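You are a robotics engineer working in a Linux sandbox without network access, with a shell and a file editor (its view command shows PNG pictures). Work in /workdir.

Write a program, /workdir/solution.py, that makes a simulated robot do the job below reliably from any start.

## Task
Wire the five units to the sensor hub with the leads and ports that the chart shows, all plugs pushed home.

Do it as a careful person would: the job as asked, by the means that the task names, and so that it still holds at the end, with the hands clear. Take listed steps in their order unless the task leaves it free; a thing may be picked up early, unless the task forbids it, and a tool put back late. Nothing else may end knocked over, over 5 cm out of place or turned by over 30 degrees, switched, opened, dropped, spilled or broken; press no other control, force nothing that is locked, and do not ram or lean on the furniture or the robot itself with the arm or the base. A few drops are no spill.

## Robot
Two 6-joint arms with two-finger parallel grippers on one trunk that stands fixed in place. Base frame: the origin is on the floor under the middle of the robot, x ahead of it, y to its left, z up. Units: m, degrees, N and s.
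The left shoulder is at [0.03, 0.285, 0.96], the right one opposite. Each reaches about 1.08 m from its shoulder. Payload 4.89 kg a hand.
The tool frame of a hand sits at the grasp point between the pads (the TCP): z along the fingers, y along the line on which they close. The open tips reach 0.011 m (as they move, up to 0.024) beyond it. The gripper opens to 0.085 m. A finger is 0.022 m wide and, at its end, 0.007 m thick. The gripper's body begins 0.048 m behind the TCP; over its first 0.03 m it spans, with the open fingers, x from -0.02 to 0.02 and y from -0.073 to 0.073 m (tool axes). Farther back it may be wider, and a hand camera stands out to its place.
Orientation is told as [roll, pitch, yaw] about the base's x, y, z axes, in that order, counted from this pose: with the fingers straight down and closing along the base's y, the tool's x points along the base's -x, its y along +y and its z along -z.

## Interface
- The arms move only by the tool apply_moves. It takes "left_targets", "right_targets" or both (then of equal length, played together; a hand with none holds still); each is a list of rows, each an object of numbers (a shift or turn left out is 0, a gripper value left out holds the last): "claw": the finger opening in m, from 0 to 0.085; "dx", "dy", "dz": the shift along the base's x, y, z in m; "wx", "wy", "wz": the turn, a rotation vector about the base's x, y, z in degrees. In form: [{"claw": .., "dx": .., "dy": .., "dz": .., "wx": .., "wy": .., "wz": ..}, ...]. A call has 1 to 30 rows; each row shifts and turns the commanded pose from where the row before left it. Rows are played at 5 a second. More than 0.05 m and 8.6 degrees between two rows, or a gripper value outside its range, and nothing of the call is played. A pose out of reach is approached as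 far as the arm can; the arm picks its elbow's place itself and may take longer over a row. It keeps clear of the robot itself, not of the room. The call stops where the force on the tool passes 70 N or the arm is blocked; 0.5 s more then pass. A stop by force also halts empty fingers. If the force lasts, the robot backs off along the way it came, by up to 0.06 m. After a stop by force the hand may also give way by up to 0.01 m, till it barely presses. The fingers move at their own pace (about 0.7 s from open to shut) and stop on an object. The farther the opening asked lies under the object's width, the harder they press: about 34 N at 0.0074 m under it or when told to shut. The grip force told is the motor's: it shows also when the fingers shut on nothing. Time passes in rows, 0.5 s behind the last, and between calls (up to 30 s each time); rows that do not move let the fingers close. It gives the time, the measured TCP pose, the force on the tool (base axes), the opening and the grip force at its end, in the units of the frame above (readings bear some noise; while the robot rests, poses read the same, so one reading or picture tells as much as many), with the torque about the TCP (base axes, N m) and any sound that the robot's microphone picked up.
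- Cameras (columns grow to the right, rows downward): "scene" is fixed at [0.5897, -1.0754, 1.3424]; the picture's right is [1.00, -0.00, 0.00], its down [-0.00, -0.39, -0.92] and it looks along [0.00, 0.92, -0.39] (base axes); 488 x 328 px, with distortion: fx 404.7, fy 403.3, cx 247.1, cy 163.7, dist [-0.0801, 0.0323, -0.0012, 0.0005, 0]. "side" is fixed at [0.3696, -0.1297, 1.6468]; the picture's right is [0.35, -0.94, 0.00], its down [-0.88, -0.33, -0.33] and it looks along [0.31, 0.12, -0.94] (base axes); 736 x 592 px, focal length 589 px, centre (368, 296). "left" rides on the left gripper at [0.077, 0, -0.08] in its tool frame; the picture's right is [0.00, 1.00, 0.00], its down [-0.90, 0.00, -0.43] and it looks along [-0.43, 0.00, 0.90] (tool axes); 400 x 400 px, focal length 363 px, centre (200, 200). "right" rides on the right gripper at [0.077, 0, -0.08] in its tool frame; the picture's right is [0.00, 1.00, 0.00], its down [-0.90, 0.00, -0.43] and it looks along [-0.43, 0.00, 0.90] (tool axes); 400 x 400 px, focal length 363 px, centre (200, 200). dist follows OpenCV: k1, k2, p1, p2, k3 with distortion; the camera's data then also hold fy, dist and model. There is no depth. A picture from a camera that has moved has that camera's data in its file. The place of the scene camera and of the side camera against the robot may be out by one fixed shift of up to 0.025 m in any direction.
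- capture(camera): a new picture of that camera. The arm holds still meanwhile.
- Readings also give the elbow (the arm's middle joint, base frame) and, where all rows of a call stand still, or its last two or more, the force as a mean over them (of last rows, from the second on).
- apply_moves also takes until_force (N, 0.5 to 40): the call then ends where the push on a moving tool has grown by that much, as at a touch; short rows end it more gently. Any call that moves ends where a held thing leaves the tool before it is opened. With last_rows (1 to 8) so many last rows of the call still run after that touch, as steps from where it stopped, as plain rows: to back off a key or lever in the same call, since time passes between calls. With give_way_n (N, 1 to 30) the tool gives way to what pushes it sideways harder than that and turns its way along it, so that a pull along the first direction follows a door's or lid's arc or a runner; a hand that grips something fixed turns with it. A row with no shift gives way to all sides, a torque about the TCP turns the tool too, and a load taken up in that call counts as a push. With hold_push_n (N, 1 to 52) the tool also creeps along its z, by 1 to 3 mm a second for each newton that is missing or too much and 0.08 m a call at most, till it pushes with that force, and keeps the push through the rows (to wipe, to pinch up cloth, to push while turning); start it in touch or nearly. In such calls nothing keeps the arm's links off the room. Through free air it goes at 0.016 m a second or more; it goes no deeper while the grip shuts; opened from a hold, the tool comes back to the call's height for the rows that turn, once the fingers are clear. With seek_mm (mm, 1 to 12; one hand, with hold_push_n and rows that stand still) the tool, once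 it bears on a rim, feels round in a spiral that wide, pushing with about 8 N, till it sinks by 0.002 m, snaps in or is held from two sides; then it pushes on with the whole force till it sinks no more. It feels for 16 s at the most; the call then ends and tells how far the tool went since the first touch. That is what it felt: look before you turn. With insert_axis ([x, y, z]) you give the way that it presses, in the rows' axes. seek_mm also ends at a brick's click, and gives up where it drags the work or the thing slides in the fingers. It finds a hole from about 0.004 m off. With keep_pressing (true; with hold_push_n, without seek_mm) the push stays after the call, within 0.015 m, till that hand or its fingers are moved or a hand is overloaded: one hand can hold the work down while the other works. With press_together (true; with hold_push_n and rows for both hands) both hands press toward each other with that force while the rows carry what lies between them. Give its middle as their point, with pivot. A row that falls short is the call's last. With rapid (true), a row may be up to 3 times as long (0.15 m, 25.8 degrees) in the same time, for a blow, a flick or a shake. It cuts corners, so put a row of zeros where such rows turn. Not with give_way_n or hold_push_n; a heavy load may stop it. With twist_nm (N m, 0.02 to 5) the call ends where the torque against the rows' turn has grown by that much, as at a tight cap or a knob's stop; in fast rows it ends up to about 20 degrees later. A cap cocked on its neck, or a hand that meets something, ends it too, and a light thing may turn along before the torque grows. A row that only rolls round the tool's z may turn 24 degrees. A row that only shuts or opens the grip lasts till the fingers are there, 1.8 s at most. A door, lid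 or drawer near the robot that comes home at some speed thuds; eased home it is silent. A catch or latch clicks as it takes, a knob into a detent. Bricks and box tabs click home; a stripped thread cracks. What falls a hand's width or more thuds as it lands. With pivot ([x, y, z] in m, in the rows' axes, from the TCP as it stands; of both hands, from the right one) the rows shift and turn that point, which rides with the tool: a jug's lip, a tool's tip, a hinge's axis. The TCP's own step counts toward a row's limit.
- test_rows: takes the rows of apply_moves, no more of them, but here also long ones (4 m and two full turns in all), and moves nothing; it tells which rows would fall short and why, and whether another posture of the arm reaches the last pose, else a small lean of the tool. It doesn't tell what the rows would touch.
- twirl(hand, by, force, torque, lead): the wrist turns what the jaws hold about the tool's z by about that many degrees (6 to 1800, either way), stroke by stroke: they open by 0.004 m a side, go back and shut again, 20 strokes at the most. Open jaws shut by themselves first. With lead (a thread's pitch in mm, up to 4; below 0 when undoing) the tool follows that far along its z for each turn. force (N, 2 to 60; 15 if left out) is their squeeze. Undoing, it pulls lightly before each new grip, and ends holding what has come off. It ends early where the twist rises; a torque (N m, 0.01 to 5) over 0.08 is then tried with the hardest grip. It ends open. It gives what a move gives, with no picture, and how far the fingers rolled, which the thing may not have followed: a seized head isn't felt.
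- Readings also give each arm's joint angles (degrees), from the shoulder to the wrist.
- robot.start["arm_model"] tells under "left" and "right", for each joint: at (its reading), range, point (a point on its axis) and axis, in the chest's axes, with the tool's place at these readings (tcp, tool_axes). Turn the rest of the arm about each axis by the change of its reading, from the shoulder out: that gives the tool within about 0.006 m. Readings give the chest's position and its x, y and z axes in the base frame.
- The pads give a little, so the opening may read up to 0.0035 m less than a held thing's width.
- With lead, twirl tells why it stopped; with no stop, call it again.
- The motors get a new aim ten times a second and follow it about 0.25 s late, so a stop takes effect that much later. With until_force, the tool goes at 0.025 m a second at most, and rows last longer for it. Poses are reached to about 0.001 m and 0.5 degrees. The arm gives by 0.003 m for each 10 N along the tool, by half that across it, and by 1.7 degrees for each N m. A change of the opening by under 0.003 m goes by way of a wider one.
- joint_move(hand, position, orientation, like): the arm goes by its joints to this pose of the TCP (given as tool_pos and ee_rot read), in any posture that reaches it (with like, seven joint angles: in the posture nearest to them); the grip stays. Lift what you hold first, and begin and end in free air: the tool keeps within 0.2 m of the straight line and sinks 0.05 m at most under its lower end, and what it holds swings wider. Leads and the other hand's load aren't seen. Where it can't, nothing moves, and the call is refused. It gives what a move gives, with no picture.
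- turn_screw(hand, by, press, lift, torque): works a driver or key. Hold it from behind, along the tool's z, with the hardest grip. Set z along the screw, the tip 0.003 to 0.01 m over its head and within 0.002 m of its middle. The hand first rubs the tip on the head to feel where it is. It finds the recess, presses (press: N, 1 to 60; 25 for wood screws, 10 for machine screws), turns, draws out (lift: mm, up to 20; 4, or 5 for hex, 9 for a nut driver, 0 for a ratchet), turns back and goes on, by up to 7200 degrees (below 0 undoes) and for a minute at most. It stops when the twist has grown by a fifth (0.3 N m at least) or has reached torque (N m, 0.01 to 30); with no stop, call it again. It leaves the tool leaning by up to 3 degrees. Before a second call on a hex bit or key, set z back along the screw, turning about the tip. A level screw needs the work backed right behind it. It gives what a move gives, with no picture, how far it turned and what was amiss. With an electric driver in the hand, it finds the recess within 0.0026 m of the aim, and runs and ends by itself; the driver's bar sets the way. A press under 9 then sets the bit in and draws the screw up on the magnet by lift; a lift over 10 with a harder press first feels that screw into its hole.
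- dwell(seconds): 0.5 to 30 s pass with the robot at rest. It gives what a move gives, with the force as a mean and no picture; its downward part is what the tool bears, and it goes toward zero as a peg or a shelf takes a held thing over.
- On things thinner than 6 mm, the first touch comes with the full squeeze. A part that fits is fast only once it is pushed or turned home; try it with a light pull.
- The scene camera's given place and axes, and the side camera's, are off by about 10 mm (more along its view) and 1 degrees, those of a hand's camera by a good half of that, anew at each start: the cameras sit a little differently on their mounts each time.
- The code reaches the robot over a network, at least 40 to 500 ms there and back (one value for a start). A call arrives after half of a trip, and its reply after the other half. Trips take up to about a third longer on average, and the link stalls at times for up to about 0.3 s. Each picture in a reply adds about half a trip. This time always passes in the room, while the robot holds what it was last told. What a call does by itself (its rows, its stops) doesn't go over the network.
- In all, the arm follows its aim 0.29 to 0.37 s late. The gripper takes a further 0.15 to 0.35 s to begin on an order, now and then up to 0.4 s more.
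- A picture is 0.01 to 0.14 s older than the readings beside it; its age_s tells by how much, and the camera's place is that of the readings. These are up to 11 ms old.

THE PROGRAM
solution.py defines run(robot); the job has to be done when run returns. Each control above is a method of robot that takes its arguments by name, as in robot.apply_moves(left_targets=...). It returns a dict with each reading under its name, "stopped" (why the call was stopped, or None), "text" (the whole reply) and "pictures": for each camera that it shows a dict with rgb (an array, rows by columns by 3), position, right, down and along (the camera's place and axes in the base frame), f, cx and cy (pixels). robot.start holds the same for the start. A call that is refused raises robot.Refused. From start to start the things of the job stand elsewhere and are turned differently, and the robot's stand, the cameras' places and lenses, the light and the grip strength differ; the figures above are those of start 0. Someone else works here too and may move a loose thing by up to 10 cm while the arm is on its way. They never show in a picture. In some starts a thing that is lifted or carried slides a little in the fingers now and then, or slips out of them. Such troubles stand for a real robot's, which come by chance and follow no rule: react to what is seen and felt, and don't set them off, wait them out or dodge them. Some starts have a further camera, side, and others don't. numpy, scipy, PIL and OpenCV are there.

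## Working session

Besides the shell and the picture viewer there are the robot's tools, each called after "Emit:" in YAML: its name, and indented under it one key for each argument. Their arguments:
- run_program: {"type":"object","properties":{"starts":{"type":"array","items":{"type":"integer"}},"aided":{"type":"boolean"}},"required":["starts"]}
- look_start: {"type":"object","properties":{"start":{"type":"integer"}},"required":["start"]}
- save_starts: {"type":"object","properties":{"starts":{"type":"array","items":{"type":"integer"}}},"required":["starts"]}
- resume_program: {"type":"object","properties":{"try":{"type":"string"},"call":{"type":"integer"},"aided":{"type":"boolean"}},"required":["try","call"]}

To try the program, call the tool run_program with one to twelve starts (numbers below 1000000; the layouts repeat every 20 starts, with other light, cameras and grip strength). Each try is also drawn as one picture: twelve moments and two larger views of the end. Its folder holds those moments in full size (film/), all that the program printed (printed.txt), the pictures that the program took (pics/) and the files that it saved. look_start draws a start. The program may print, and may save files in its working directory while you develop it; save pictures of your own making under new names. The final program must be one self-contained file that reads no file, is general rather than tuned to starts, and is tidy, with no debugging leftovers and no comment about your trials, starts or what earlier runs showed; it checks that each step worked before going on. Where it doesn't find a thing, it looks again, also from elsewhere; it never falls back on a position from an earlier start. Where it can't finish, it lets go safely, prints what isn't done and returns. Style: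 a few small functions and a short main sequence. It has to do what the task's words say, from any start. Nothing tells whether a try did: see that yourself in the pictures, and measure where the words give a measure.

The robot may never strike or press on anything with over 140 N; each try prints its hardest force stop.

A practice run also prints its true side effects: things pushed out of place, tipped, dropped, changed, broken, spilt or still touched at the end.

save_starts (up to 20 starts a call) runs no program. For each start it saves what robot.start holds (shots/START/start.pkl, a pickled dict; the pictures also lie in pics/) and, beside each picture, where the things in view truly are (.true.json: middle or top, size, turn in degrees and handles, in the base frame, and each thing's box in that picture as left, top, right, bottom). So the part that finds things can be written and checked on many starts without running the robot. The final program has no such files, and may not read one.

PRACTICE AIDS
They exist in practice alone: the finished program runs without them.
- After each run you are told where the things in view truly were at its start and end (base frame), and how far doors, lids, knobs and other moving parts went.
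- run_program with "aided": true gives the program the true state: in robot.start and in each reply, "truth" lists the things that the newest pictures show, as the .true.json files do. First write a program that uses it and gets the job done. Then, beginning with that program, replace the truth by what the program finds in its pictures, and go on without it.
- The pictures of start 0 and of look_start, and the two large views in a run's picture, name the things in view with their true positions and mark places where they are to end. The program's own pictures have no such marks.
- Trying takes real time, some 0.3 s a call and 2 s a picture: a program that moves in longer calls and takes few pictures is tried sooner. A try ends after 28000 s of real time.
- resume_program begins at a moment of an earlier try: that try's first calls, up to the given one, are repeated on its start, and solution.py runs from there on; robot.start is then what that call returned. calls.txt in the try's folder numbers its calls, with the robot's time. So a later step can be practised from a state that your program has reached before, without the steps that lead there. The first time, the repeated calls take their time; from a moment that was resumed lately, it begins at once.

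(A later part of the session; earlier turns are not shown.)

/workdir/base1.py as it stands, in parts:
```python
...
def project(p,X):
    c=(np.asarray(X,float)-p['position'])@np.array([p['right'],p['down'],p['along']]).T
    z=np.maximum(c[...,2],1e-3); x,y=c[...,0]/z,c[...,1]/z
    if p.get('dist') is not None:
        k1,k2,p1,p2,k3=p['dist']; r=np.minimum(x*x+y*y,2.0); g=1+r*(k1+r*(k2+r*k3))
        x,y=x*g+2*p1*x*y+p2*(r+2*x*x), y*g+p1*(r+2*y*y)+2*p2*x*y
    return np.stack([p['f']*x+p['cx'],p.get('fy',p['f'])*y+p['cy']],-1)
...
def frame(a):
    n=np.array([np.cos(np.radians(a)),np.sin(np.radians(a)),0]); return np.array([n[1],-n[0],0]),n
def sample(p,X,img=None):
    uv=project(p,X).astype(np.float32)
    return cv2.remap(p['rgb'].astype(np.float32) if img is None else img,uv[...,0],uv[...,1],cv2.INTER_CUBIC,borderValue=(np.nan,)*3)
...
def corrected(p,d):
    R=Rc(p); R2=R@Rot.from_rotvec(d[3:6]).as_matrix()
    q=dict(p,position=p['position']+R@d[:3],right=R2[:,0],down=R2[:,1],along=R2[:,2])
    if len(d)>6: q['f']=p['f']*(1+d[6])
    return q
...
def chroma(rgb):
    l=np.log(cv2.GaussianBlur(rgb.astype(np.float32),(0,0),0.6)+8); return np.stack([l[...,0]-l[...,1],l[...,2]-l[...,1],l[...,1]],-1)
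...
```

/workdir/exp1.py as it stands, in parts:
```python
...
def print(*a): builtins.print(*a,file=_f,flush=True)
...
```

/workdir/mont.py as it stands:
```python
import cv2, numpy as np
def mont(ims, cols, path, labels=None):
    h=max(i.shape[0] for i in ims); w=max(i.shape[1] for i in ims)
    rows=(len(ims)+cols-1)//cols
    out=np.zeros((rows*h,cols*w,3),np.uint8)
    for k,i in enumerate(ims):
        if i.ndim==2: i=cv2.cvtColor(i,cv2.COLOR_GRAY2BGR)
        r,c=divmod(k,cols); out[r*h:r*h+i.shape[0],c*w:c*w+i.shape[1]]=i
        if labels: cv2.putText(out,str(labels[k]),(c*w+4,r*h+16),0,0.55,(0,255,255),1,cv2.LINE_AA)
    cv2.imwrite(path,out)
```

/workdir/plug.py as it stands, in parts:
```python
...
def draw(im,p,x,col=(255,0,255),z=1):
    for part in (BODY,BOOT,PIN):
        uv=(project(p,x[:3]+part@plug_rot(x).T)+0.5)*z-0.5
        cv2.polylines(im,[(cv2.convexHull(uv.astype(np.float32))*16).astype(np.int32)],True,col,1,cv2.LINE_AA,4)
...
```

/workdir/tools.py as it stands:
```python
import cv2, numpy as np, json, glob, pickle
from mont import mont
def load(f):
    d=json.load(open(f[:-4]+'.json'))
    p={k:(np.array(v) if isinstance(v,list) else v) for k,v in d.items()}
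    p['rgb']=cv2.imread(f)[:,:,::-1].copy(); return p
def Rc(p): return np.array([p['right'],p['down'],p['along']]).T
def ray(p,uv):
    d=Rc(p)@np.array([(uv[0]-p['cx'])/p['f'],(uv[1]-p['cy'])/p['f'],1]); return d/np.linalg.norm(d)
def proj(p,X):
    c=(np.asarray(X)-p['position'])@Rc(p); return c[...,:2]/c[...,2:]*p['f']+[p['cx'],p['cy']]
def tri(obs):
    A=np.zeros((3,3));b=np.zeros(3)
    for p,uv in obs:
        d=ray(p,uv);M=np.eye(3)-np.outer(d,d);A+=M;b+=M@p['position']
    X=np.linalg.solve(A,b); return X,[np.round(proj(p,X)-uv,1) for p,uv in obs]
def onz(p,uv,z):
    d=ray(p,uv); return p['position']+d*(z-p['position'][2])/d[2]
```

```bash
cd /workdir; grep -vE "survey err|^left_|^right_|^chest|^mat|carried|^t:" runs/005_start16/log.txt | sed 's/; the commanded pose.*//; s/the force on the tool changed by as much as was asked/FORCE/' | cut -c1-230
```

```text
cal [ 5.5406 -1.3765  2.4304] [-0.3983 -0.5734  0.0905] 0.11479697568701341 10 o [0.6702 0.0439 0.7402] u [-219.9 -144.9  -72.   -36.    -0.    36.    72.   145.   220.1  295.3] [ 0.3 -0.1  0.  -0.  -0.  -0.   0.   0.2  0.3  0.3] 
green 0 at [-0.2193 -0.1384  0.007 ] 4 [0.99 1.06]
  down [ 0.2 -0.8  1.4  0.1  0.1 -0.1] [-0.2, -0.2, -0.4]
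  shut 0.0141 20.9 [-0.9, 0.4, 0.4] [0.  0.  0.1]
  pre [-0.7 -0.7  0.9] [-0.1  0.   0.2] off [0. 0. 0.]
   in 76.3 [ -1.  -11.    0.9] [-0.2  0.  -0.2] [-0.1, -14.9, 45.2] []
   in 77.9 [-0.5 -9.8  0.1] [ 1.3 -0.6 -0.5] [0.0, -14.9, 45.0] []
   in 79.5 [-0.4 -8.5  0.4] [ 1.6 -2.5  0.1] [0.0, -14.8, 44.9] []
   in 81.2 [-0.4 -7.4  0.3] [ 2.6 -4.7  0.8] [0.0, -14.7, 44.8] []
   in 82.8 [-0.4 -5.6  0.5] [ 2.5 -6.8  1. ] [0.0, -14.6, 44.8] []
   in 84.4 [-0.8 -4.4  0.5] [  3.2 -10.1   1.1] [-0.1, -14.4, 44.8] []
   in 86.0 [-0.5 -1.9  0.4] [ 2.3 -7.8  0.4] [0.0, -14.5, 44.8] ['heard']
   in 87.7 [-0.6 -0.5  0.4] [ 2.2 -8.   0.3] [0.0, -14.5, 44.8] []
   in 89.3 [-0.7 -0.5  0.5] [  3.4 -13.2   1.9] [-0.1, -14.4, 44.8] []
   in 90.9 [-0.6 -0.3  0.5] [  2.1 -18.    2.8] [0.0, -14.1, 44.9] []
   in 92.5 [-0.5  1.4 -0. ] [  3.7 -22.5   2.7] [-0.1, -13.7, 44.9] []
   rest 92.5 [-0.5  1.4 -0. ] [  3.7 -22.5   2.7] [-0.1, -13.7, 44.9] []
   ease 94.7 [-0.4  1.2 -0.2] [  1.8 -12.2   1.6] [0.0, -14.1, 44.9] []
   out 96.3 [-0.5  1.1 -0.3] [ 2.7 -9.   1.2] [0.0, -14.3, 44.9] []
   out 97.9 [-0.5  1.1 -0.3] [ 2.7 -8.7  1.2] [0.0, -14.3, 44.9] []
   out 99.5 [-0.4  1.  -0.3] [ 1.  -6.7  1.1] [0.1, -14.4, 44.9] []
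   out 101.2 [-0.5  0.9 -0.4] [ 1.5 -4.4  0.4] [0.0, -14.6, 44.9] []
   out 102.8 [-0.4  0.9 -0.4] [-0.  -2.7 -1.9] [0.1, -14.6, 45.0] []
   out 104.4 [-0.4  0.9 -0.4] [ 0.  -0.  -2.8] [0.1, -14.7, 44.9] []
   out 106.1 [-0.4  0.8 -0.4] [ 0.8  2.4 -3.8] [0.1, -14.8, 44.9] []
   call 63 stopped stopped in row 5 (right hand): FORCE
   push 107.8 [-0.4  2.  -0.4] [-0.3  1.8 -2.3] [0.2, -14.5, 44.9] ['stopped in row 5 (right hand)']
   ease 109.5 [-0.4  2.  -0.4] [ 0.4  0.2 -0.2] [0.2, -14.5, 44.9] []
green 3 at [-0.1493 -0.1209  0.007 ] 323 [0.98 1.07]
  down [ 0.6  0.9 -0.6  0.1  0.  -0.2] [0.4, 0.1, 0.6]
  shut 0.0142 21.0 [-0.3, 0.1, 0.1] [ 0.   0.  -0.1]
  pre [-0.1 -0.1  0.2] [-0.1 -0.1  0.2] off [0. 0. 0.]
   call 83 stopped stopped in row 6 (right hand): FORCE
   push 141.3 [-0.2  0.6 -0.4] [ 0.5  0.2 -2.1] [-0.1, -14.4, 45.2] ['heard', 'stopped in row 6 (right hand)']
right joints allow a turn about the tool's z of: [190.0, -150.0]
heard: snap
stopped in row 6 (right hand): FORCE
   rest 141.3 [-0.2  0.6 -0.4] [ 0.5  0.2 -2.1] [-0.1, -14.4, 45.2] ['heard', 'stopped in row 6 (right hand)']
   ease 143.4 [-0.4  0.5 -0.5] [-0.6 -0.  -0.5] [-0.3, -14.7, 45.2] []
   out 145.0 [-0.4  0.5 -0.5] [-0.3 -0.2 -0.1] [-0.3, -14.7, 45.2] []
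   out 146.7 [-0.3  0.4 -0.6] [-1.   4.2 -0.8] [-0.3, -15.0, 45.3] []
   call 88 stopped stopped in row 5 (right hand): FORCE
   push 148.4 [-0.2  1.3 -0.5] [ 0.2  0.5 -2.1] [0.0, -14.4, 45.1] ['stopped in row 5 (right hand)']
   ease 150.0 [-0.4  1.2 -0.7] [-0.1  0.2 -2.6] [-0.2, -14.7, 45.1] []
red 1 at [-0.1381 -0.0659  0.007 ] 9 [1.   1.08]
  down [ 1.2  0.   1.  -0.2  0.  -0.2] [0.5, 0.1, 0.4]
  shut 0.0141 20.7 [0.5, 0.4, -0.8] [0. 0. 0.]
  pre [ 0.1 -0.2  0.2] [ 0.1 -0.3 -0.1] off [0. 0. 0.]
   call 108 stopped stopped in row 6 (right hand): FORCE
   push 180.9 [-0.5  1.3 -0.1] [-0.1  1.6 -1.7] [-0.2, -14.2, 44.9] ['heard', 'stopped in row 6 (right hand)']
   rest 180.9 [-0.5  1.3 -0.1] [-0.1  1.6 -1.7] [-0.2, -14.2, 44.9] ['heard', 'stopped in row 6 (right hand)']
   ease 183.0 [-0.5  1.1 -0.3] [ 0.1  0.  -0.1] [-0.5, -14.5, 45.0] []
red 5 at [-0.0845 -0.0579  0.007 ] 368 [0.98 1.07]
  down [ 0.7 -0.2 -0.1 -0.3 -0.  -0. ] [-0.7, -0.5, 0.3]
  shut 0.0139 20.4 [0.1, 0.9, 0.7] [0. 0. 0.]
  pre [-0.7 -0.5 -1.2] [ 0.1 -0.1  0. ] off [0. 0. 0.]
   call 129 stopped stopped in row 6 (right hand): FORCE
   push 214.7 [-0.5  0.1 -0.6] [ 0.4 -0.8 -0.3] [0.0, -14.9, 45.0] ['heard', 'stopped in row 6 (right hand)']
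   rest 214.7 [-0.5  0.1 -0.6] [ 0.4 -0.8 -0.3] [0.0, -14.9, 45.0] ['heard', 'stopped in row 6 (right hand)']
   ease 216.9 [-0.4  0.2 -0.5] [-0.5  0.7  0.1] [0.0, -14.8, 45.0] []
yellow 2 at [-0.0138 -0.1284  0.007 ] 11 [1.   1.07]
  down [ 0.9  0.4  0.6  0.1 -0.1 -0.1] [0.0, 0.4, 0.4]
  shut 0.0144 21.1 [0.1, 0.3, 0.2] [-0.1  0.  -0.1]
  pre [ 1.2 -0.   0.7] [ 0.3 -0.1 -0.1] off [0.001 0.    0.   ]
   call 150 stopped stopped in row 6 (right hand): FORCE
   push 248.2 [ 0.1  0.5 -0.3] [-3.5 -0.6 -0.1] [0.3, -14.7, 45.1] ['heard', 'stopped in row 6 (right hand)']
   rest 248.2 [ 0.1  0.5 -0.3] [-3.5 -0.6 -0.1] [0.3, -14.7, 45.1] ['heard', 'stopped in row 6 (right hand)']
   ease 250.3 [ 0.1  0.3 -0.4] [-4.9  0.4 -1.6] [0.3, -15.0, 45.0] []
yellow 7 at [ 0.0417 -0.1089  0.007 ] -45 [1.   1.07]
  down [ 0.5  0.2 -0.7 -0.   0.1  0.1] [-0.4, 0.1, -0.1]
  shut 0.0141 21.1 [-0.9, -0.2, 0.4] [-0.9 -0.2 -0.1]
  pre [0.8 0.8 1.1] [ 0.1  0.1 -0.1] off [0.    0.    0.001]
   call 171 stopped stopped in row 6 (right hand): FORCE
   push 282.6 [-0.2  0.9  0.3] [ 0.7  1.6 -2.2] [0.0, -14.5, 44.9] ['heard', 'stopped in row 6 (right hand)']
   rest 282.6 [-0.2  0.9  0.3] [ 0.7  1.6 -2.2] [0.0, -14.5, 44.9] ['heard', 'stopped in row 6 (right hand)']
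   ease 284.7 [-0.   0.6  0.1] [-2.3  1.7 -3.1] [-0.1, -14.8, 45.5] []
blue 4 at [ 0.1196 -0.0627  0.007 ] -9 [0.99 1.07]
  down [-0.2  0.5  0.7  0.2 -0.6 -0.1] [1.2, 2.0, 3.9]
  shut 0.0138 20.7 [1.9, 1.6, 5.2] [ 0.1 -0.6  1.1]
  pre [ 0.3 -1.3 -0.7] [-0.3 -0.3 -0.1] off [0.002 0.    0.   ]
   call 192 stopped stopped in row 6 (right hand): FORCE
   push 316.3 [-0.2  1.3 -2.3] [ 0.8 -0.3  0.2] [-0.3, -14.0, 45.0] ['heard', 'stopped in row 6 (right hand)']
   rest 316.3 [-0.2  1.3 -2.3] [ 0.8 -0.3  0.2] [-0.3, -14.0, 45.0] ['heard', 'stopped in row 6 (right hand)']
   ease 318.5 [-0.2  1.3 -2.3] [-0.1 -0.1  0.1] [-0.2, -14.1, 45.0] []
blue 8 at [ 0.1703 -0.0678  0.007 ] -38 [1.   1.08]
  down [ 0.1  0.2  0.3 -0.2 -0.   0. ] [-0.8, -0.7, -0.4]
  shut 0.0141 21.3 [0.7, -0.3, 0.3] [0. 0. 0.]
  pre [ 0.4 -0.5 -0. ] [-0.1 -0.1  0.3] off [ 0.     0.    -0.002]
   call 213 stopped stopped in row 6 (right hand): FORCE
   push 350.2 [-0.3  0.8 -0.8] [ 0.2 -1.6  0.7] [-0.2, -14.8, 45.3] ['heard', 'stopped in row 6 (right hand)']
   rest 350.2 [-0.3  0.8 -0.8] [ 0.2 -1.6  0.7] [-0.2, -14.8, 45.3] ['heard', 'stopped in row 6 (right hand)']
   ease 352.3 [-0.2  0.7 -0.9] [-0.4  1.4  2. ] [-0.1, -14.9, 45.3] []
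white 6 at [ 0.2462 -0.0682  0.007 ] 349 [0.99 1.07]
  down [ 0.5 -0.7  0.5  0.1 -0.2 -0.3] [0.5, -0.1, 0.4]
  shut 0.014 20.8 [0.6, -0.4, 1.0] [0.  0.  0.2]
  pre [ 0.6 -0.   0.2] [-0.1 -0.1  0.1] off [0.    0.    0.003]
   call 234 stopped stopped in row 6 (right hand): FORCE
   push 384.4 [-0.3  0.8  0.6] [ 0.5 -1.8 -3.3] [0.0, -14.3, 45.0] ['heard', 'stopped in row 6 (right hand)']
   rest 384.4 [-0.3  0.8  0.6] [ 0.5 -1.8 -3.3] [0.0, -14.3, 45.0] ['heard', 'stopped in row 6 (right hand)']
   ease 386.6 [-0.1  0.5  0.4] [-2.   2.6 -5.2] [0.2, -14.8, 45.0] []
white 9 at [ 0.2921 -0.0758  0.007 ] 301 [0.99 1.07]
  down [-0.1 -0.3  0.3  0.3 -0.2 -0. ] [0.1, 0.1, -0.4]
  shut 0.0141 21.1 [-0.6, 0.3, -0.4] [-0.3  0.3 -0.5]
  pre [-0.4  0.4 -0.4] [ 0.  -0.   0.3] off [0. 0. 0.]
   call 255 stopped stopped in row 6 (right hand): FORCE
   push 423.1 [-0.4  0.7 -0.5] [-0.9 -1.6 -0.2] [0.2, -14.7, 45.1] ['heard', 'stopped in row 6 (right hand)']
   rest 423.1 [-0.4  0.7 -0.5] [-0.9 -1.6 -0.2] [0.2, -14.7, 45.1] ['heard', 'stopped in row 6 (right hand)']
   ease 425.2 [-0.4  0.6 -0.6] [ 0.   0.1 -3. ] [-0.1, -15.0, 45.2] []
```

View /workdir/runs/005_start16/film.png

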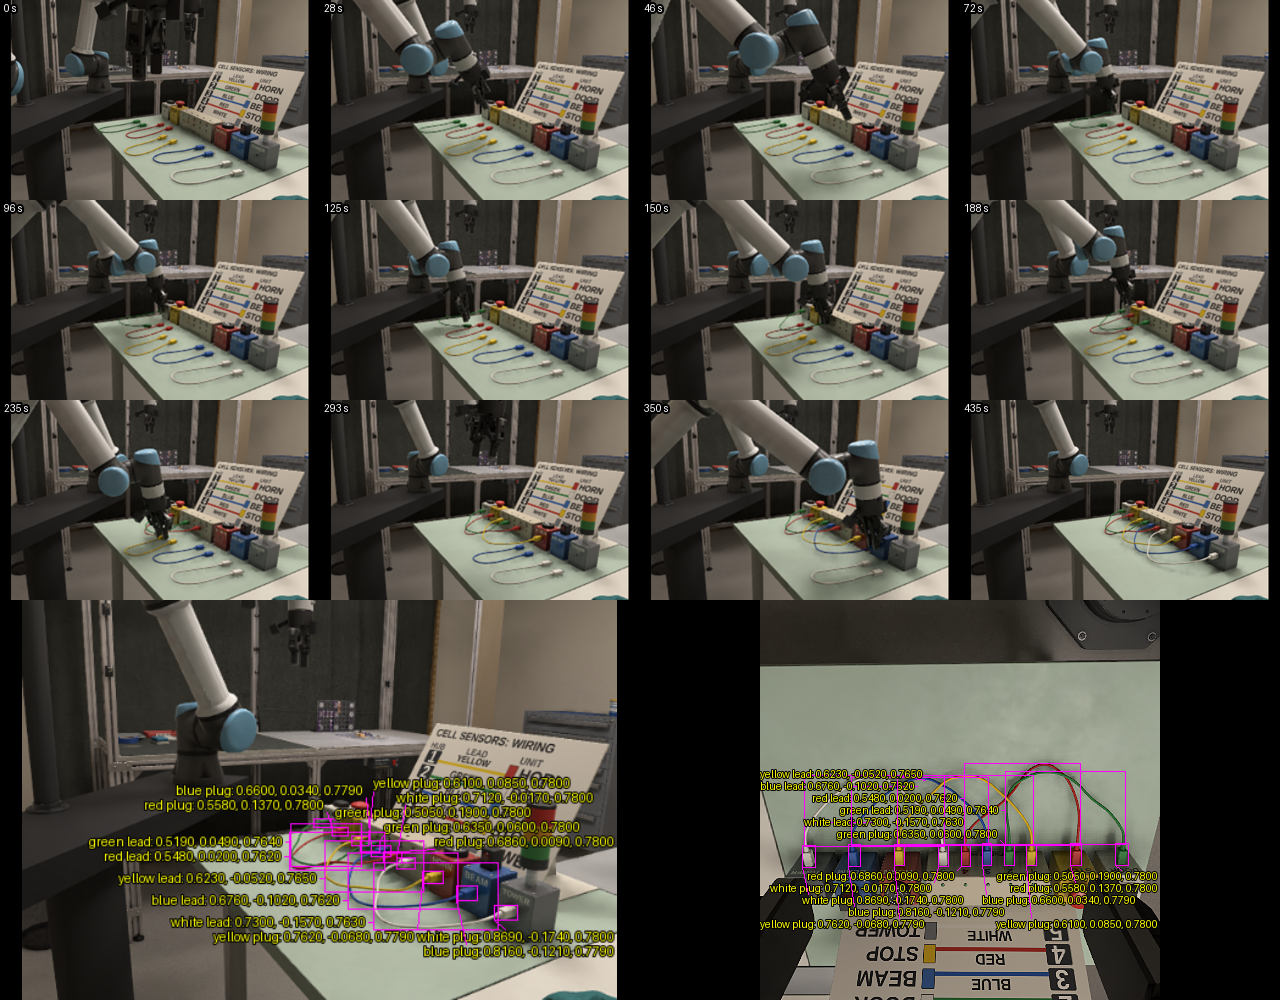

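```bash
cd /workdir
for k in 3 11 9; do echo == $k; grep -vE "survey err|^left_|^right_|^right j|^chest|^mat|^t:|   in |   out |   rest|   ease|^heard|^stopped" runs/005_start$k/log.txt | sed 's/; the commanded pose.*//; s/the force on the tool changed by as much as was asked/FORCE/; s/, .stopped in row . (right hand).//' | grep -v "in row [56] (right hand): FORCE" | awk '/^  pre/{next} /^  carried/{next} {print}' | cut -c1-150; done
```

```text
== 3
cal [ 1.6298 -2.6598  8.6637] [-0.1871  0.3651  0.4446] 0.19324781985739806 10 o [0.706  0.0804 0.7395] u [-220.  -145.   -72.   -36.    -0.    36.   
green 0 at [-0.1983 -0.1707  0.007 ] -1 [1.   1.07]
  down [ 0.8 -0.5  1.2  0.1  0.1  0.1] [0.2, -0.6, 0.2]
  shut 0.0142 31.7 [1.1, 0.2, -0.1] [0. 0. 0.]
   call 62 stopped stopped in row 4 (right hand): FORCE
   push 101.5 [ 0.1 -0.8  0.1] [ 0.7 -2.7 -2.7] [0.0, -14.3, 45.0] ['stopped in row 4 (right hand)']
green 3 at [-0.1241 -0.1573  0.007 ] 296 [1.   1.08]
  down [-0.2  2.2 -0.1  0.1 -0.1 -0. ] [0.2, 0.2, 0.1]
  shut 0.0143 31.9 [0.3, 0.0, 0.4] [0. 0. 0.]
   push 135.4 [ 0.2 -1.3  0. ] [ 0.4 -1.5  0.1] [0.1, -14.5, 45.1] ['heard']
   push 142.3 [ 0.2 -1.3  0. ] [-1.  -3.  -0.3] [0.1, -14.7, 45.2] ['stopped in row 5 (right hand)']
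red 1 at [-0.097  -0.0887  0.007 ] -4 [0.98 1.06]
  down [ 0.2  0.3 -0.7  0.1  0.1 -0.3] [0.4, -0.3, 0.9]
  shut 0.0138 32.2 [0.6, -0.4, 1.8] [-0.1 -0.2  0.5]
   push 173.1 [ 0.1 -0.8  0.1] [ 0.3 -0.3 -0.8] [-0.1, -14.5, 44.8] ['heard']
red 5 at [-0.0383 -0.0924  0.007 ] -27 [0.96 1.04]
  down [ 0.3 -0.2 -0.  -0.2  0.2 -0.2] [0.3, -0.3, -0.3]
  shut 0.0139 31.2 [-0.2, 0.0, 0.1] [ 0.   0.  -0.1]
   push 204.8 [ 3.4 -9.8  2.1] [-0.6 -3.  -0.2] [-0.2, -14.3, 44.3] ['heard']
   call 129 stopped stopped in row 5 (right hand): it sank and bears again, or is held from two sides
   seek 210.6 [0.6 0.  1.2] [-1.3 -8.5  0.7] [1.3, -12.6, 44.7] ['the right tool went since the first touch', 'heard']
yellow 2 at [ 0.014  -0.0681  0.007 ] 328 [0.99 1.07]
  down [ 0.2 -1.1 -1.  -0.1 -0.1 -0. ] [0.1, -0.1, 0.2]
  shut 0.0141 32.0 [-0.6, 0.2, 1.6] [0.6 0.3 0.7]
   push 242.4 [ 0.4 -0.8  0.1] [ 1.  -2.  -0.8] [0.2, -14.8, 44.9] ['heard']
yellow 7 at [ 0.0605 -0.0965  0.007 ] -29 [0.99 1.08]
  down [ 0.4 -1.1 -0.2  0.1 -0.4 -0.3] [0.9, -0.3, 0.7]
  shut 0.0143 32.2 [0.0, 0.0, 0.2] [0. 0. 0.]
   push 274.2 [-0.2 -0.8  0.3] [ 0.9 -4.   2.7] [-0.3, -15.0, 44.9] ['heard']
blue 4 at [ 0.1279 -0.0683  0.007 ] 370 [0.92 0.83]
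   call 183 stopped stopped in row 7 (right hand): FORCE
  down [ 2.8  0.2  5.3  0.5 -1.3  0.2] [1.0, 0.9, 3.7]
   call 184 stopped stopped in row 2 (right hand): the force on the tool passed its limit at 233 N (the readings are from after the stop)
  shut 0.0 0.1 [-0.8, 0.3, 2.0] [-2.5  0.9  1.5]
   push 306.9 [ 4.6  3.  -0.3] [ 1.8 -2.8  0.8] [0.1, -15.0, 44.8] ['stops so far']
blue 8 at [ 0.1076 -0.0651  0.007 ] 17 [0.99 1.06]
  down [-1.9  0.5  1.2 -0.2 -0.2  0.1] [0.0, 0.9, -0.5]
  shut 0.0138 32.2 [-0.2, -0.2, -0.5] [ 0.  -0.1  0.1]
   push 338.4 [ 0.5 -8.  -2.9] [-0.1 -1.8  1.2] [0.0, -14.4, 44.8] ['stops so far']
   call 214 stopped stopped in row 5 (right hand): it sank and bears again, or is held from two sides
   seek 344.7 [ 0.7 -2.   2.7] [-0.1 -9.   1.2] [1.2, -11.8, 44.7] ['the right tool went since the first touch', 'stops so far']
stops so far: 1, the hardest at 233 N
white 6 at [ 0.232  -0.0784  0.007 ] 16 [0.99 1.06]
  down [-0.6  1.3  2.6  0.   0.1 -0.1] [-1.7, 0.0, 7.0]
  shut 0.0139 31.6 [-3.8, 1.6, 8.7] [-2.   1.3  0.9]
   push 377.2 [ 0.2 -0.3 -0.3] [ 0.6 -2.9 -0.4] [0.1, -14.1, 44.9] ['heard', 'stops so far']
white 9 at [ 0.2761 -0.0657  0.007 ] -40 [0.99 1.06]
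  down [ 0.7  0.2  0.2  0.3  0.1 -0.1] [0.0, 0.5, -0.3]
  shut 0.0139 31.8 [0.1, 0.3, 0.7] [-0.1  0.   0.3]
   push 409.9 [ 0.2 -0.6 -0. ] [ 0.4 -2.1  1.4] [-0.1, -14.4, 45.1] ['heard', 'stops so far']
== 11
cal [ 4.2069  0.13   -3.4855] [ 0.0467 -0.3825  0.1096] 0.12193628445913636 10 o [0.777  0.0803 0.7398] u [-220.  -145.   -72.   -35.9   -0.    36.   
green 0 at [-0.2202 -0.1114  0.007 ] -19 [0.99 1.06]
  down [ 0.4  0.2  0.3 -0.  -0.  -0.2] [0.6, 0.6, 0.8]
  shut 0.014 35.6 [0.6, -0.1, -0.1] [ 0.  -0.1  0. ]
   call 62 stopped stopped in row 4 (right hand): FORCE
   push 104.8 [ 0.  -0.6 -0. ] [ 0.7 -2.  -1.9] [0.0, -14.5, 44.9] ['stopped in row 4 (right hand)']
green 3 at [-0.1506 -0.1203  0.007 ] -48 [0.99 1.08]
  down [ 0.   0.2 -0.3 -0.  -0.1  0. ] [1.1, -0.4, -0.5]
  shut 0.0141 35.8 [0.0, -0.9, 0.2] [0.  0.  0.2]
   push 138.1 [ 0.2 -0.4 -0.4] [-0.6 -2.4  0.5] [0.0, -15.0, 45.1] ['heard']
   push 148.5 [ 0.2 -0.1 -0.2] [ 0.6 -1.1 -1.7] [0.1, -14.5, 45.1] ['stopped in row 5 (right hand)']
red 1 at [-0.0824 -0.0643  0.007 ] -23 [0.98 1.07]
  down [-0.2  0.5  0.3  0.2 -0.  -0.2] [0.1, 0.3, 0.2]
  shut 0.014 35.7 [0.0, 0.3, 0.6] [0.  0.  0.1]
   push 180.8 [-0.  -0.2  0.4] [ 1.1  0.1 -0.2] [0.1, -14.9, 45.0] ['heard']
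red 5 at [-0.0323 -0.085   0.007 ] -28 [0.98 1.06]
  down [-0.4  0.2 -0.3 -0.2 -0.1  0.1] [-0.1, 0.8, -0.1]
  shut 0.0139 35.6 [1.2, 0.8, 0.2] [ 0.1  0.1 -0.1]
   push 213.3 [ 3.  -9.4  1.6] [-0.6 -3.3  0.5] [-0.6, -14.6, 44.5] ['stopped in row 5 (right hand)']
   call 131 stopped stopped in row 5 (right hand): it sank and bears again, or is held from two sides
   seek 219.2 [0.1 0.5 0.8] [-1.5 -8.2  0.1] [0.4, -12.5, 44.9] ['the right tool went since the first touch', 'heard']
   call 137 stopped None ['heard: pop, thud']
yellow 2 at [ 0.0103 -0.0854  0.007 ] 0 [0.99 0.92]
  down [ 0.6  0.4  0.3  0.1 -0.2  0.2] [1.4, 1.0, 1.5]
  shut 0.0142 35.6 [1.7, 1.7, 4.5] [0.8 0.1 1.5]
   push 252.3 [ 0.5  3.  -1.9] [  0.8 -21.2   0.8] [-0.1, -14.3, 44.9] []
yellow 7 at [ 0.0769 -0.0624  0.007 ] -34 [0.99 1.08]
  down [ 0.  -0.1 10.8 -0.2  0.1 -0.1] [-0.3, 0.3, 0.7]
  shut 0.0141 36.3 [0.2, 0.6, 0.3] [ 0.  -0.1  0. ]
   push 285.3 [-0.1  0.8  0.1] [ 1.   0.4 -1.3] [-0.1, -14.5, 45.2] ['heard']
blue 4 at [ 0.0976 -0.0643  0.007 ] -1 [1.   1.06]
  down [-0.  -0.   0.4  0.1  0.1 -0.1] [0.7, 0.4, -0.2]
  shut 0.0139 35.8 [-1.3, 0.2, 0.0] [ 0.1 -0.2 -1. ]
   push 318.6 [ 0.3 -0.2  0.1] [-1.2 -3.6  0.2] [0.5, -14.6, 45.0] ['heard']
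blue 8 at [ 0.1495 -0.0598  0.007 ] -22 [0.9  0.74]
  down [0.9 0.2 0.7 0.1 0.2 0. ] [0.7, 1.1, 0.2]
  shut 0.014 35.8 [0.3, 0.3, 0.0] [ 0.   0.1 -0.1]
   push 351.6 [ 0.1 -0.6 -0.3] [-2.1 -2.2  1.8] [-0.1, -14.7, 45.2] ['heard']
white 6 at [ 0.2098 -0.0965  0.007 ] 5 [0.98 1.06]
  down [-0.   0.6  0.6 -0.1  0.1  0.1] [0.2, 1.4, 0.3]
  shut 0.0139 36.0 [-0.4, 0.1, 0.6] [ 0.   0.  -0.2]
   push 387.5 [-0.1 -0.2  0.6] [ 0.9 -1.3 -2.3] [0.1, -14.2, 44.8] ['heard']
white 9 at [ 0.2575 -0.0859  0.007 ] 310 [0.99 1.07]
  down [ 0.2 -0.1 -0.3  0.2 -0.   0. ] [0.4, 0.5, -0.1]
  shut 0.0138 35.6 [0.2, -0.2, 0.7] [0.  0.  0.2]
   push 423.1 [-0.1 -0.2  0.1] [-1.1 -1.   0. ] [0.1, -14.5, 45.0] ['heard']
== 9
cal [ 0.6504  1.1621 -3.5992] [ 0.3006  0.0705 -0.1871] 0.10295091570135852 10 o [0.7409 0.1156 0.7399] u [-220.1 -145.   -72.   -36.    -0.    36.   
green 0 at [-0.2037 -0.1712  0.007 ] 25 [1.   1.08]
  down [ 0.  -0.7  1.8  0.2 -0.3 -0.4] [0.4, -0.3, 0.5]
  shut 0.0139 34.7 [0.2, -0.4, 1.2] [0.7 0.2 0.5]
   call 62 stopped stopped in row 4 (right hand): FORCE
   push 97.5 [ 0.3 -0.2 -0.2] [ 0.6 -0.7  0.2] [-0.1, -15.3, 44.9] ['stopped in row 4 (right hand)']
green 3 at [-0.1307 -0.1233  0.007 ] -49 [0.99 1.06]
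  down [-0.4  1.1  0.2 -0.1 -0.2 -0.2] [0.6, 0.4, 0.5]
  shut 0.0142 35.2 [0.3, -0.5, 0.1] [0. 0. 0.]
   push 129.0 [ 0.5 -0.5 -0.2] [ 2.5 -1.5  0.7] [-0.2, -14.9, 44.7] ['heard']
   call 87 stopped stopped in row 4 (right hand): FORCE
   push 135.5 [ 0.4 -0.6 -0.2] [ 1.3 -1.1 -0.4] [-0.1, -14.8, 44.6] ['stopped in row 4 (right hand)']
red 1 at [-0.0784 -0.1151  0.007 ] 9 [0.93 0.87]
  down [ 0.5 -0.2  0.6  0.1 -0.4  0.2] [3.2, 2.3, 1.5]
  shut 0.014 35.2 [4.0, 1.8, 1.1] [1.1 0.4 0.2]
   call 107 stopped stopped in row 4 (right hand): FORCE
   push 165.3 [  0.6 -11.4  -0.7] [ 6.6 -2.  -0.3] [-0.1, -14.5, 44.6] ['stopped in row 4 (right hand)']
   call 108 stopped stopped in row 5 (right hand): it sank and bears again, or is held from two sides
   seek 175.5 [6.6 6.8 3.5] [ 3.4 -9.6  1.1] [4.8, -5.6, 44.8] ['the right tool went since the first touch']
red 5 at [-0.1441 -0.0291  0.007 ] -13 [0.98 1.07]
  down [-0.4  0.6  0.4  0.1 -0.2 -0. ] [-0.2, 0.3, -0.3]
  shut 0.0139 34.8 [0.7, -0.2, -0.8] [ 0.   0.  -0.1]
   push 207.2 [ 0.5  0.1 -0.4] [ 2.7 -2.1  0.1] [0.0, -15.1, 45.1] ['heard']
yellow 2 at [ 0.045  -0.1155  0.007 ] -9 [0.97 1.07]
  down [ 0.1  0.5  1.7  0.2 -0.1 -0. ] [-2.1, 1.0, 3.8]
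  shut 0.0139 34.8 [0.0, -0.1, 0.5] [-0.1  0.2 -1.9]
   push 238.2 [ 0.4 -0.5  0. ] [-2.1 -2.8  0.3] [-0.3, -15.2, 45.4] ['heard']
yellow 7 at [ 0.0947 -0.1195  0.007 ] -52 [0.99 1.08]
  down [ 1.2 -0.2  0.5  0.2 -0.2  0.1] [-0.6, -1.1, 0.2]
  shut 0.0142 34.6 [-0.7, 0.2, 0.6] [0.1 0.1 0. ]
   push 270.4 [ 0.5 -1.3  0.1] [ 1.6 -2.1 -1.2] [-0.2, -14.3, 45.1] ['heard']
blue 4 at [ 0.1049 -0.0592  0.007 ] 13 [1.   1.07]
  down [-0.5 -0.4  0.4 -0.3 -0.1  0. ] [0.6, -0.2, 0.3]
  shut 0.014 34.9 [0.2, 0.6, -0.6] [0.  0.  0.1]
   push 301.1 [0.7 0.4 0.3] [-1.7 -4.1  0.1] [0.2, -14.1, 44.9] ['heard']
blue 8 at [ 0.1718 -0.0215  0.007 ] -19 [0.99 1.08]
  down [ 0.7 -0.7  7.6 -0.2  0.  -0. ] [-1.1, 0.0, 2.9]
  shut 0.0 25.4 [-1.2, -5.0, 11.4] [ 0.7 -1.5  5.2]
   call 207 stopped stopped in row 3 (right hand): the held thing left the tool
   push 330.4 [-1.2  4.4 -1.5] [ -2.  -13.    2.5] [0.3, -14.1, 45.0] []
white 6 at [ 0.2306 -0.0861  0.007 ] 296 [1.   1.06]
  down [-0.2 -0.2 -0.1 -0.1  0.1  0.1] [-0.2, 0.6, -0.6]
  shut 0.0139 34.7 [0.3, -0.3, 0.8] [0.  0.1 0.2]
   push 363.9 [ 0.4 -0.4  0.6] [ 1.3 -2.6 -0.9] [-0.2, -14.1, 44.8] ['heard']
white 9 at [ 0.2123 -0.1333  0.007 ] 301 [0.99 1.07]
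  down [-0.3 -0.   0.8  0.   0.2  0.1] [-0.7, -0.7, -0.8]
  shut 0.0139 34.6 [0.6, -0.3, 0.2] [0.1 0.  0.1]
   push 397.5 [ 0.1 -0.4  0.1] [ 2.7 -1.6  0.2] [-0.2, -14.4, 45.0] ['heard']
```

```bash
cd /workdir; grep -n "pop\|thud" runs/005_start*/log.txt | cut -c1-200; python3 -c "
from tools import *
ims=[];lb=[]
for k,i in [(11,3),(3,3),(3,6),(9,2),(11,4)]:
    l=pickle.load(open(f'runs/005_start{k}/log.pkl','rb'))['log'][i]
    for j in (0,1,3,5,6): ims.append(cv2.resize(l['pics'][j]['rgb'][:,:,::-1],(320,320),interpolation=cv2.INTER_AREA)); lb.append(f\"{k} {l['colour']} {l['port']} p{j+1}\")
mont(ims,5,'v/b.png',lb)
"
```

```text
runs/005_start11/log.txt:114:   call 137 stopped None ['heard: pop, thud']
```

View /workdir/v/b.png

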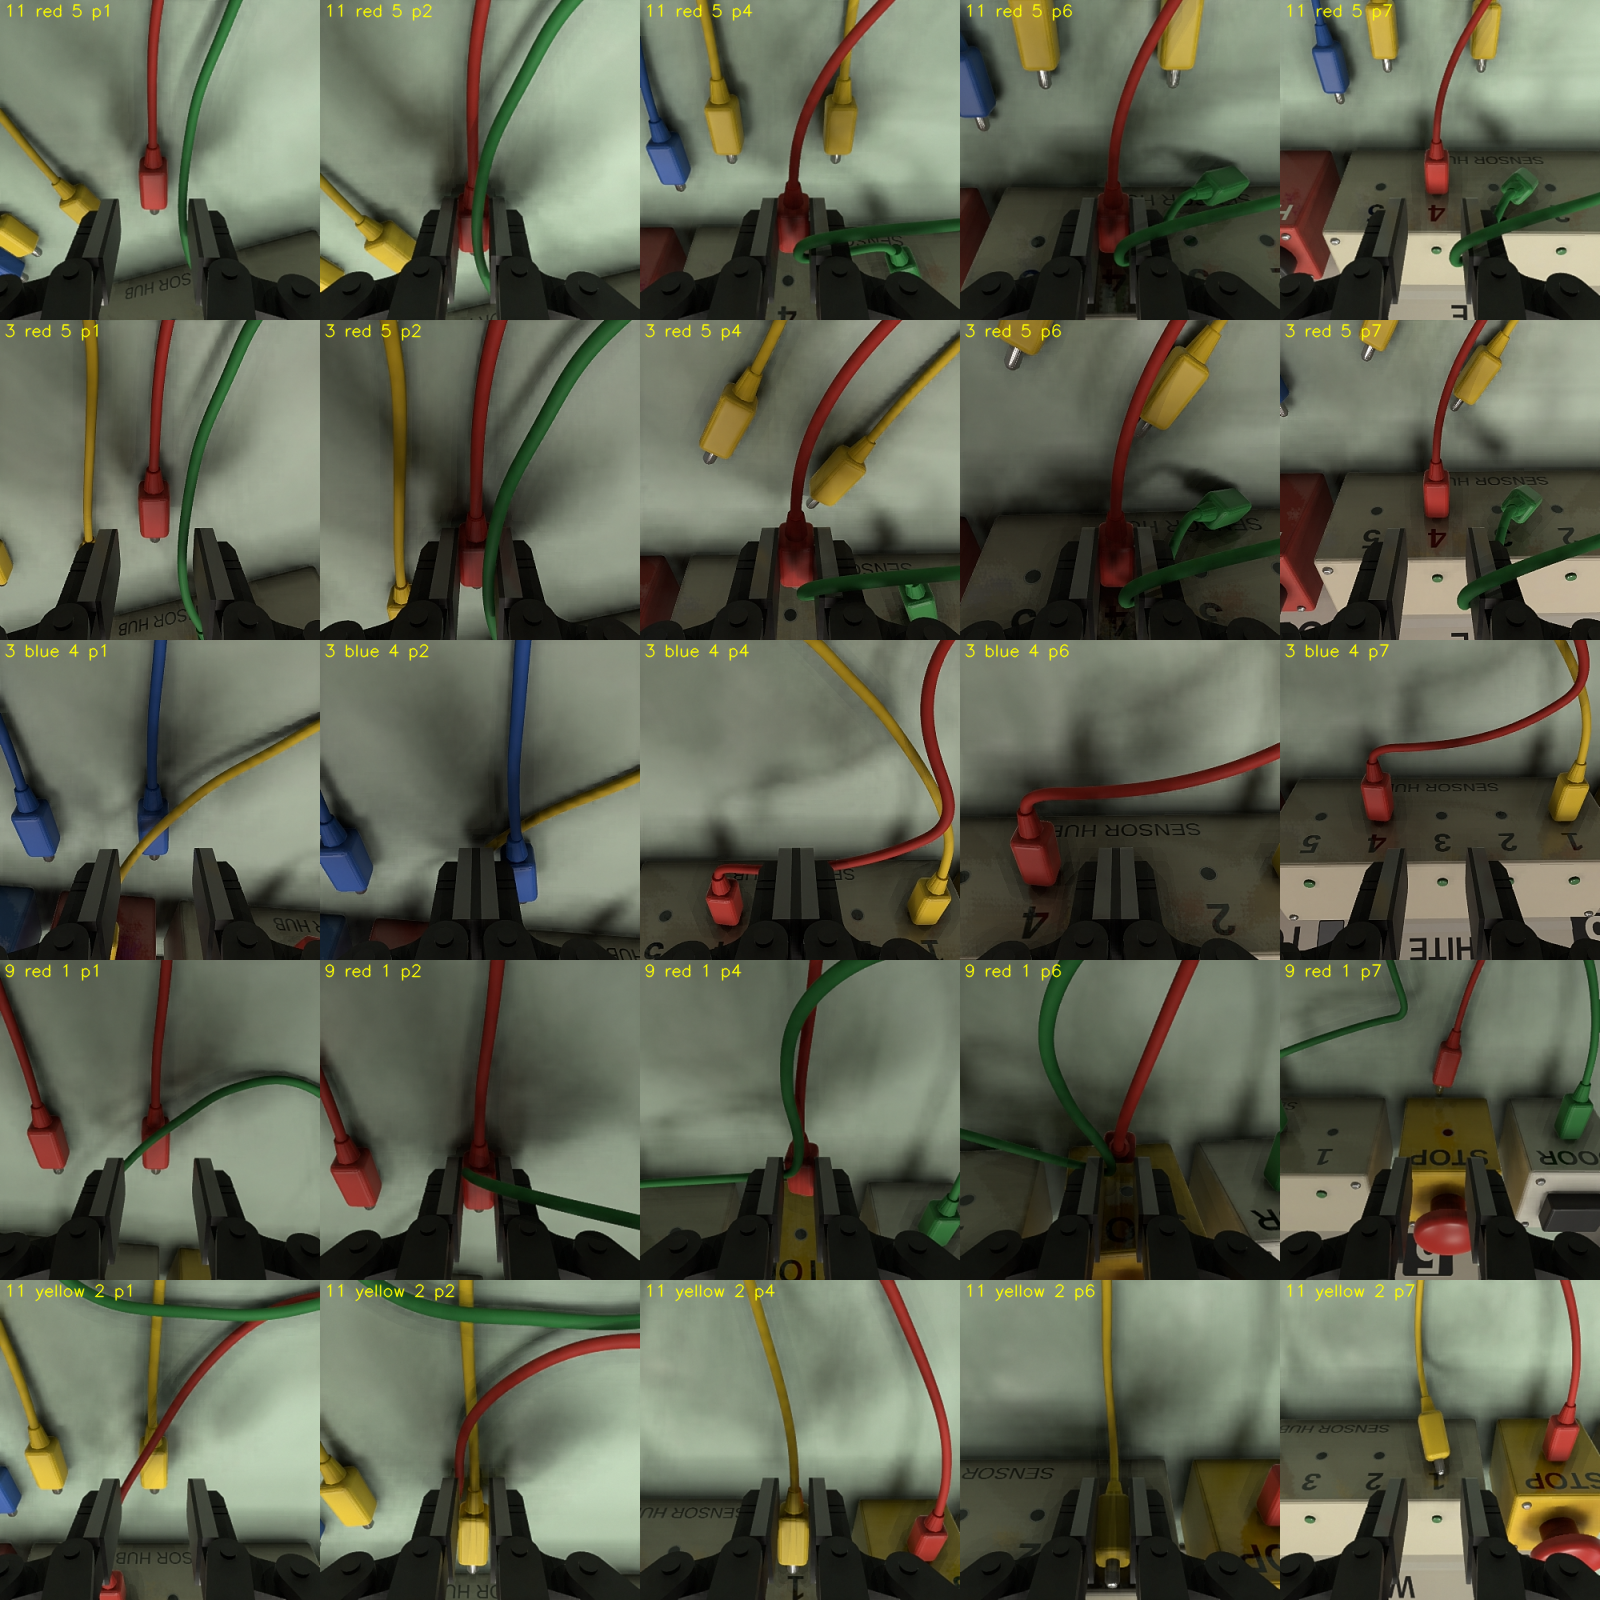

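```bash
cd /workdir
cat > m4.py <<'E'
from plug import *
for k in [0,4,6,7,8,13,17,18]:
    cal=pickle.load(open(f'v/cal{k}.pkl','rb'))
    L=[corrected(p,cal['d']) for p in pickle.load(open(f'runs/003_start{k}/log.pkl','rb'))['log']]
    mat=np.median([np.median(chroma(p['rgb'])[60:250,60:340].reshape(-1,3),0) for p in L[12:]],0)
    u,n=frame(45); X=cal['X']; X=X[np.abs(X[:,2]-0.78)<0.002]; o=X[np.argsort(X@u)][4]-0.04*Z
    us=np.arange(-0.4,0.5,0.002); ns=np.arange(-0.45,0,0.002)
    g=o+us[None,:,None]*u+ns[:,None,None]*n; m=0
    for p in L[12:15]:
        c=sample(p,g,chroma(p['rgb']))-mat
        m=m|((np.abs(c[...,0])<0.035)&(np.abs(c[...,1])<0.05)&(c[...,2]>-0.8))
    m=ndi.binary_opening(m,iterations=2)
    print(k,'edge n',[round(ns[np.argmax(m[:,np.searchsorted(us,x)])],3) for x in(-.2,0,.3)],'u range',us[m[170]].min().round(3),us[m[170]].max().round(3))
ims=[]
for k,i in [(16,0),(16,2),(16,4),(16,6),(16,8),(11,4),(11,8),(9,9),(3,9),(9,6)]:
    D=pickle.load(open(f'runs/005_start{k}/log.pkl','rb')); l=D['log'][i]
    for j in (2,4):
        p=l['pics'][j]; t,R=l['tools'][j]; th=np.radians(l['tilt'])
        ax=R@[-np.cos(th),0,np.sin(th)]; x=np.r_[t+R@l['hold'],np.arctan2(ax[1],ax[0]),np.arcsin(ax[2]),0]
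        im=cv2.resize((255*(p['rgb'][:,:,::-1]/255)**0.65).astype(np.uint8),None,fx=2.5,fy=2.5,interpolation=cv2.INTER_CUBIC); 
        if j==2: draw(im,p,x,z=2.5)
        c=(project(p,x[:3])*2.5).astype(int); ims.append(im[c[1]-170:c[1]+150,c[0]-80:c[0]+80])
mont(ims,10,'v/b.png')
E
python3 m4.py
```

```text
0 edge n [np.float64(-0.308), np.float64(-0.308), np.float64(-0.306)] u range -0.29 0.366
4 edge n [np.float64(-0.308), np.float64(-0.308), np.float64(-0.308)] u range -0.29 0.366
6 edge n [np.float64(-0.308), np.float64(-0.308), np.float64(-0.308)] u range -0.29 0.366
7 edge n [np.float64(-0.308), np.float64(-0.308), np.float64(-0.308)] u range -0.29 0.364
8 edge n [np.float64(-0.308), np.float64(-0.308), np.float64(-0.308)] u range -0.29 0.366
13 edge n [np.float64(-0.308), np.float64(-0.308), np.float64(-0.308)] u range -0.29 0.366
17 edge n [np.float64(-0.308), np.float64(-0.308), np.float64(-0.308)] u range -0.29 0.366
18 edge n [np.float64(-0.31), np.float64(-0.31), np.float64(-0.31)] u range -0.29 0.366
```

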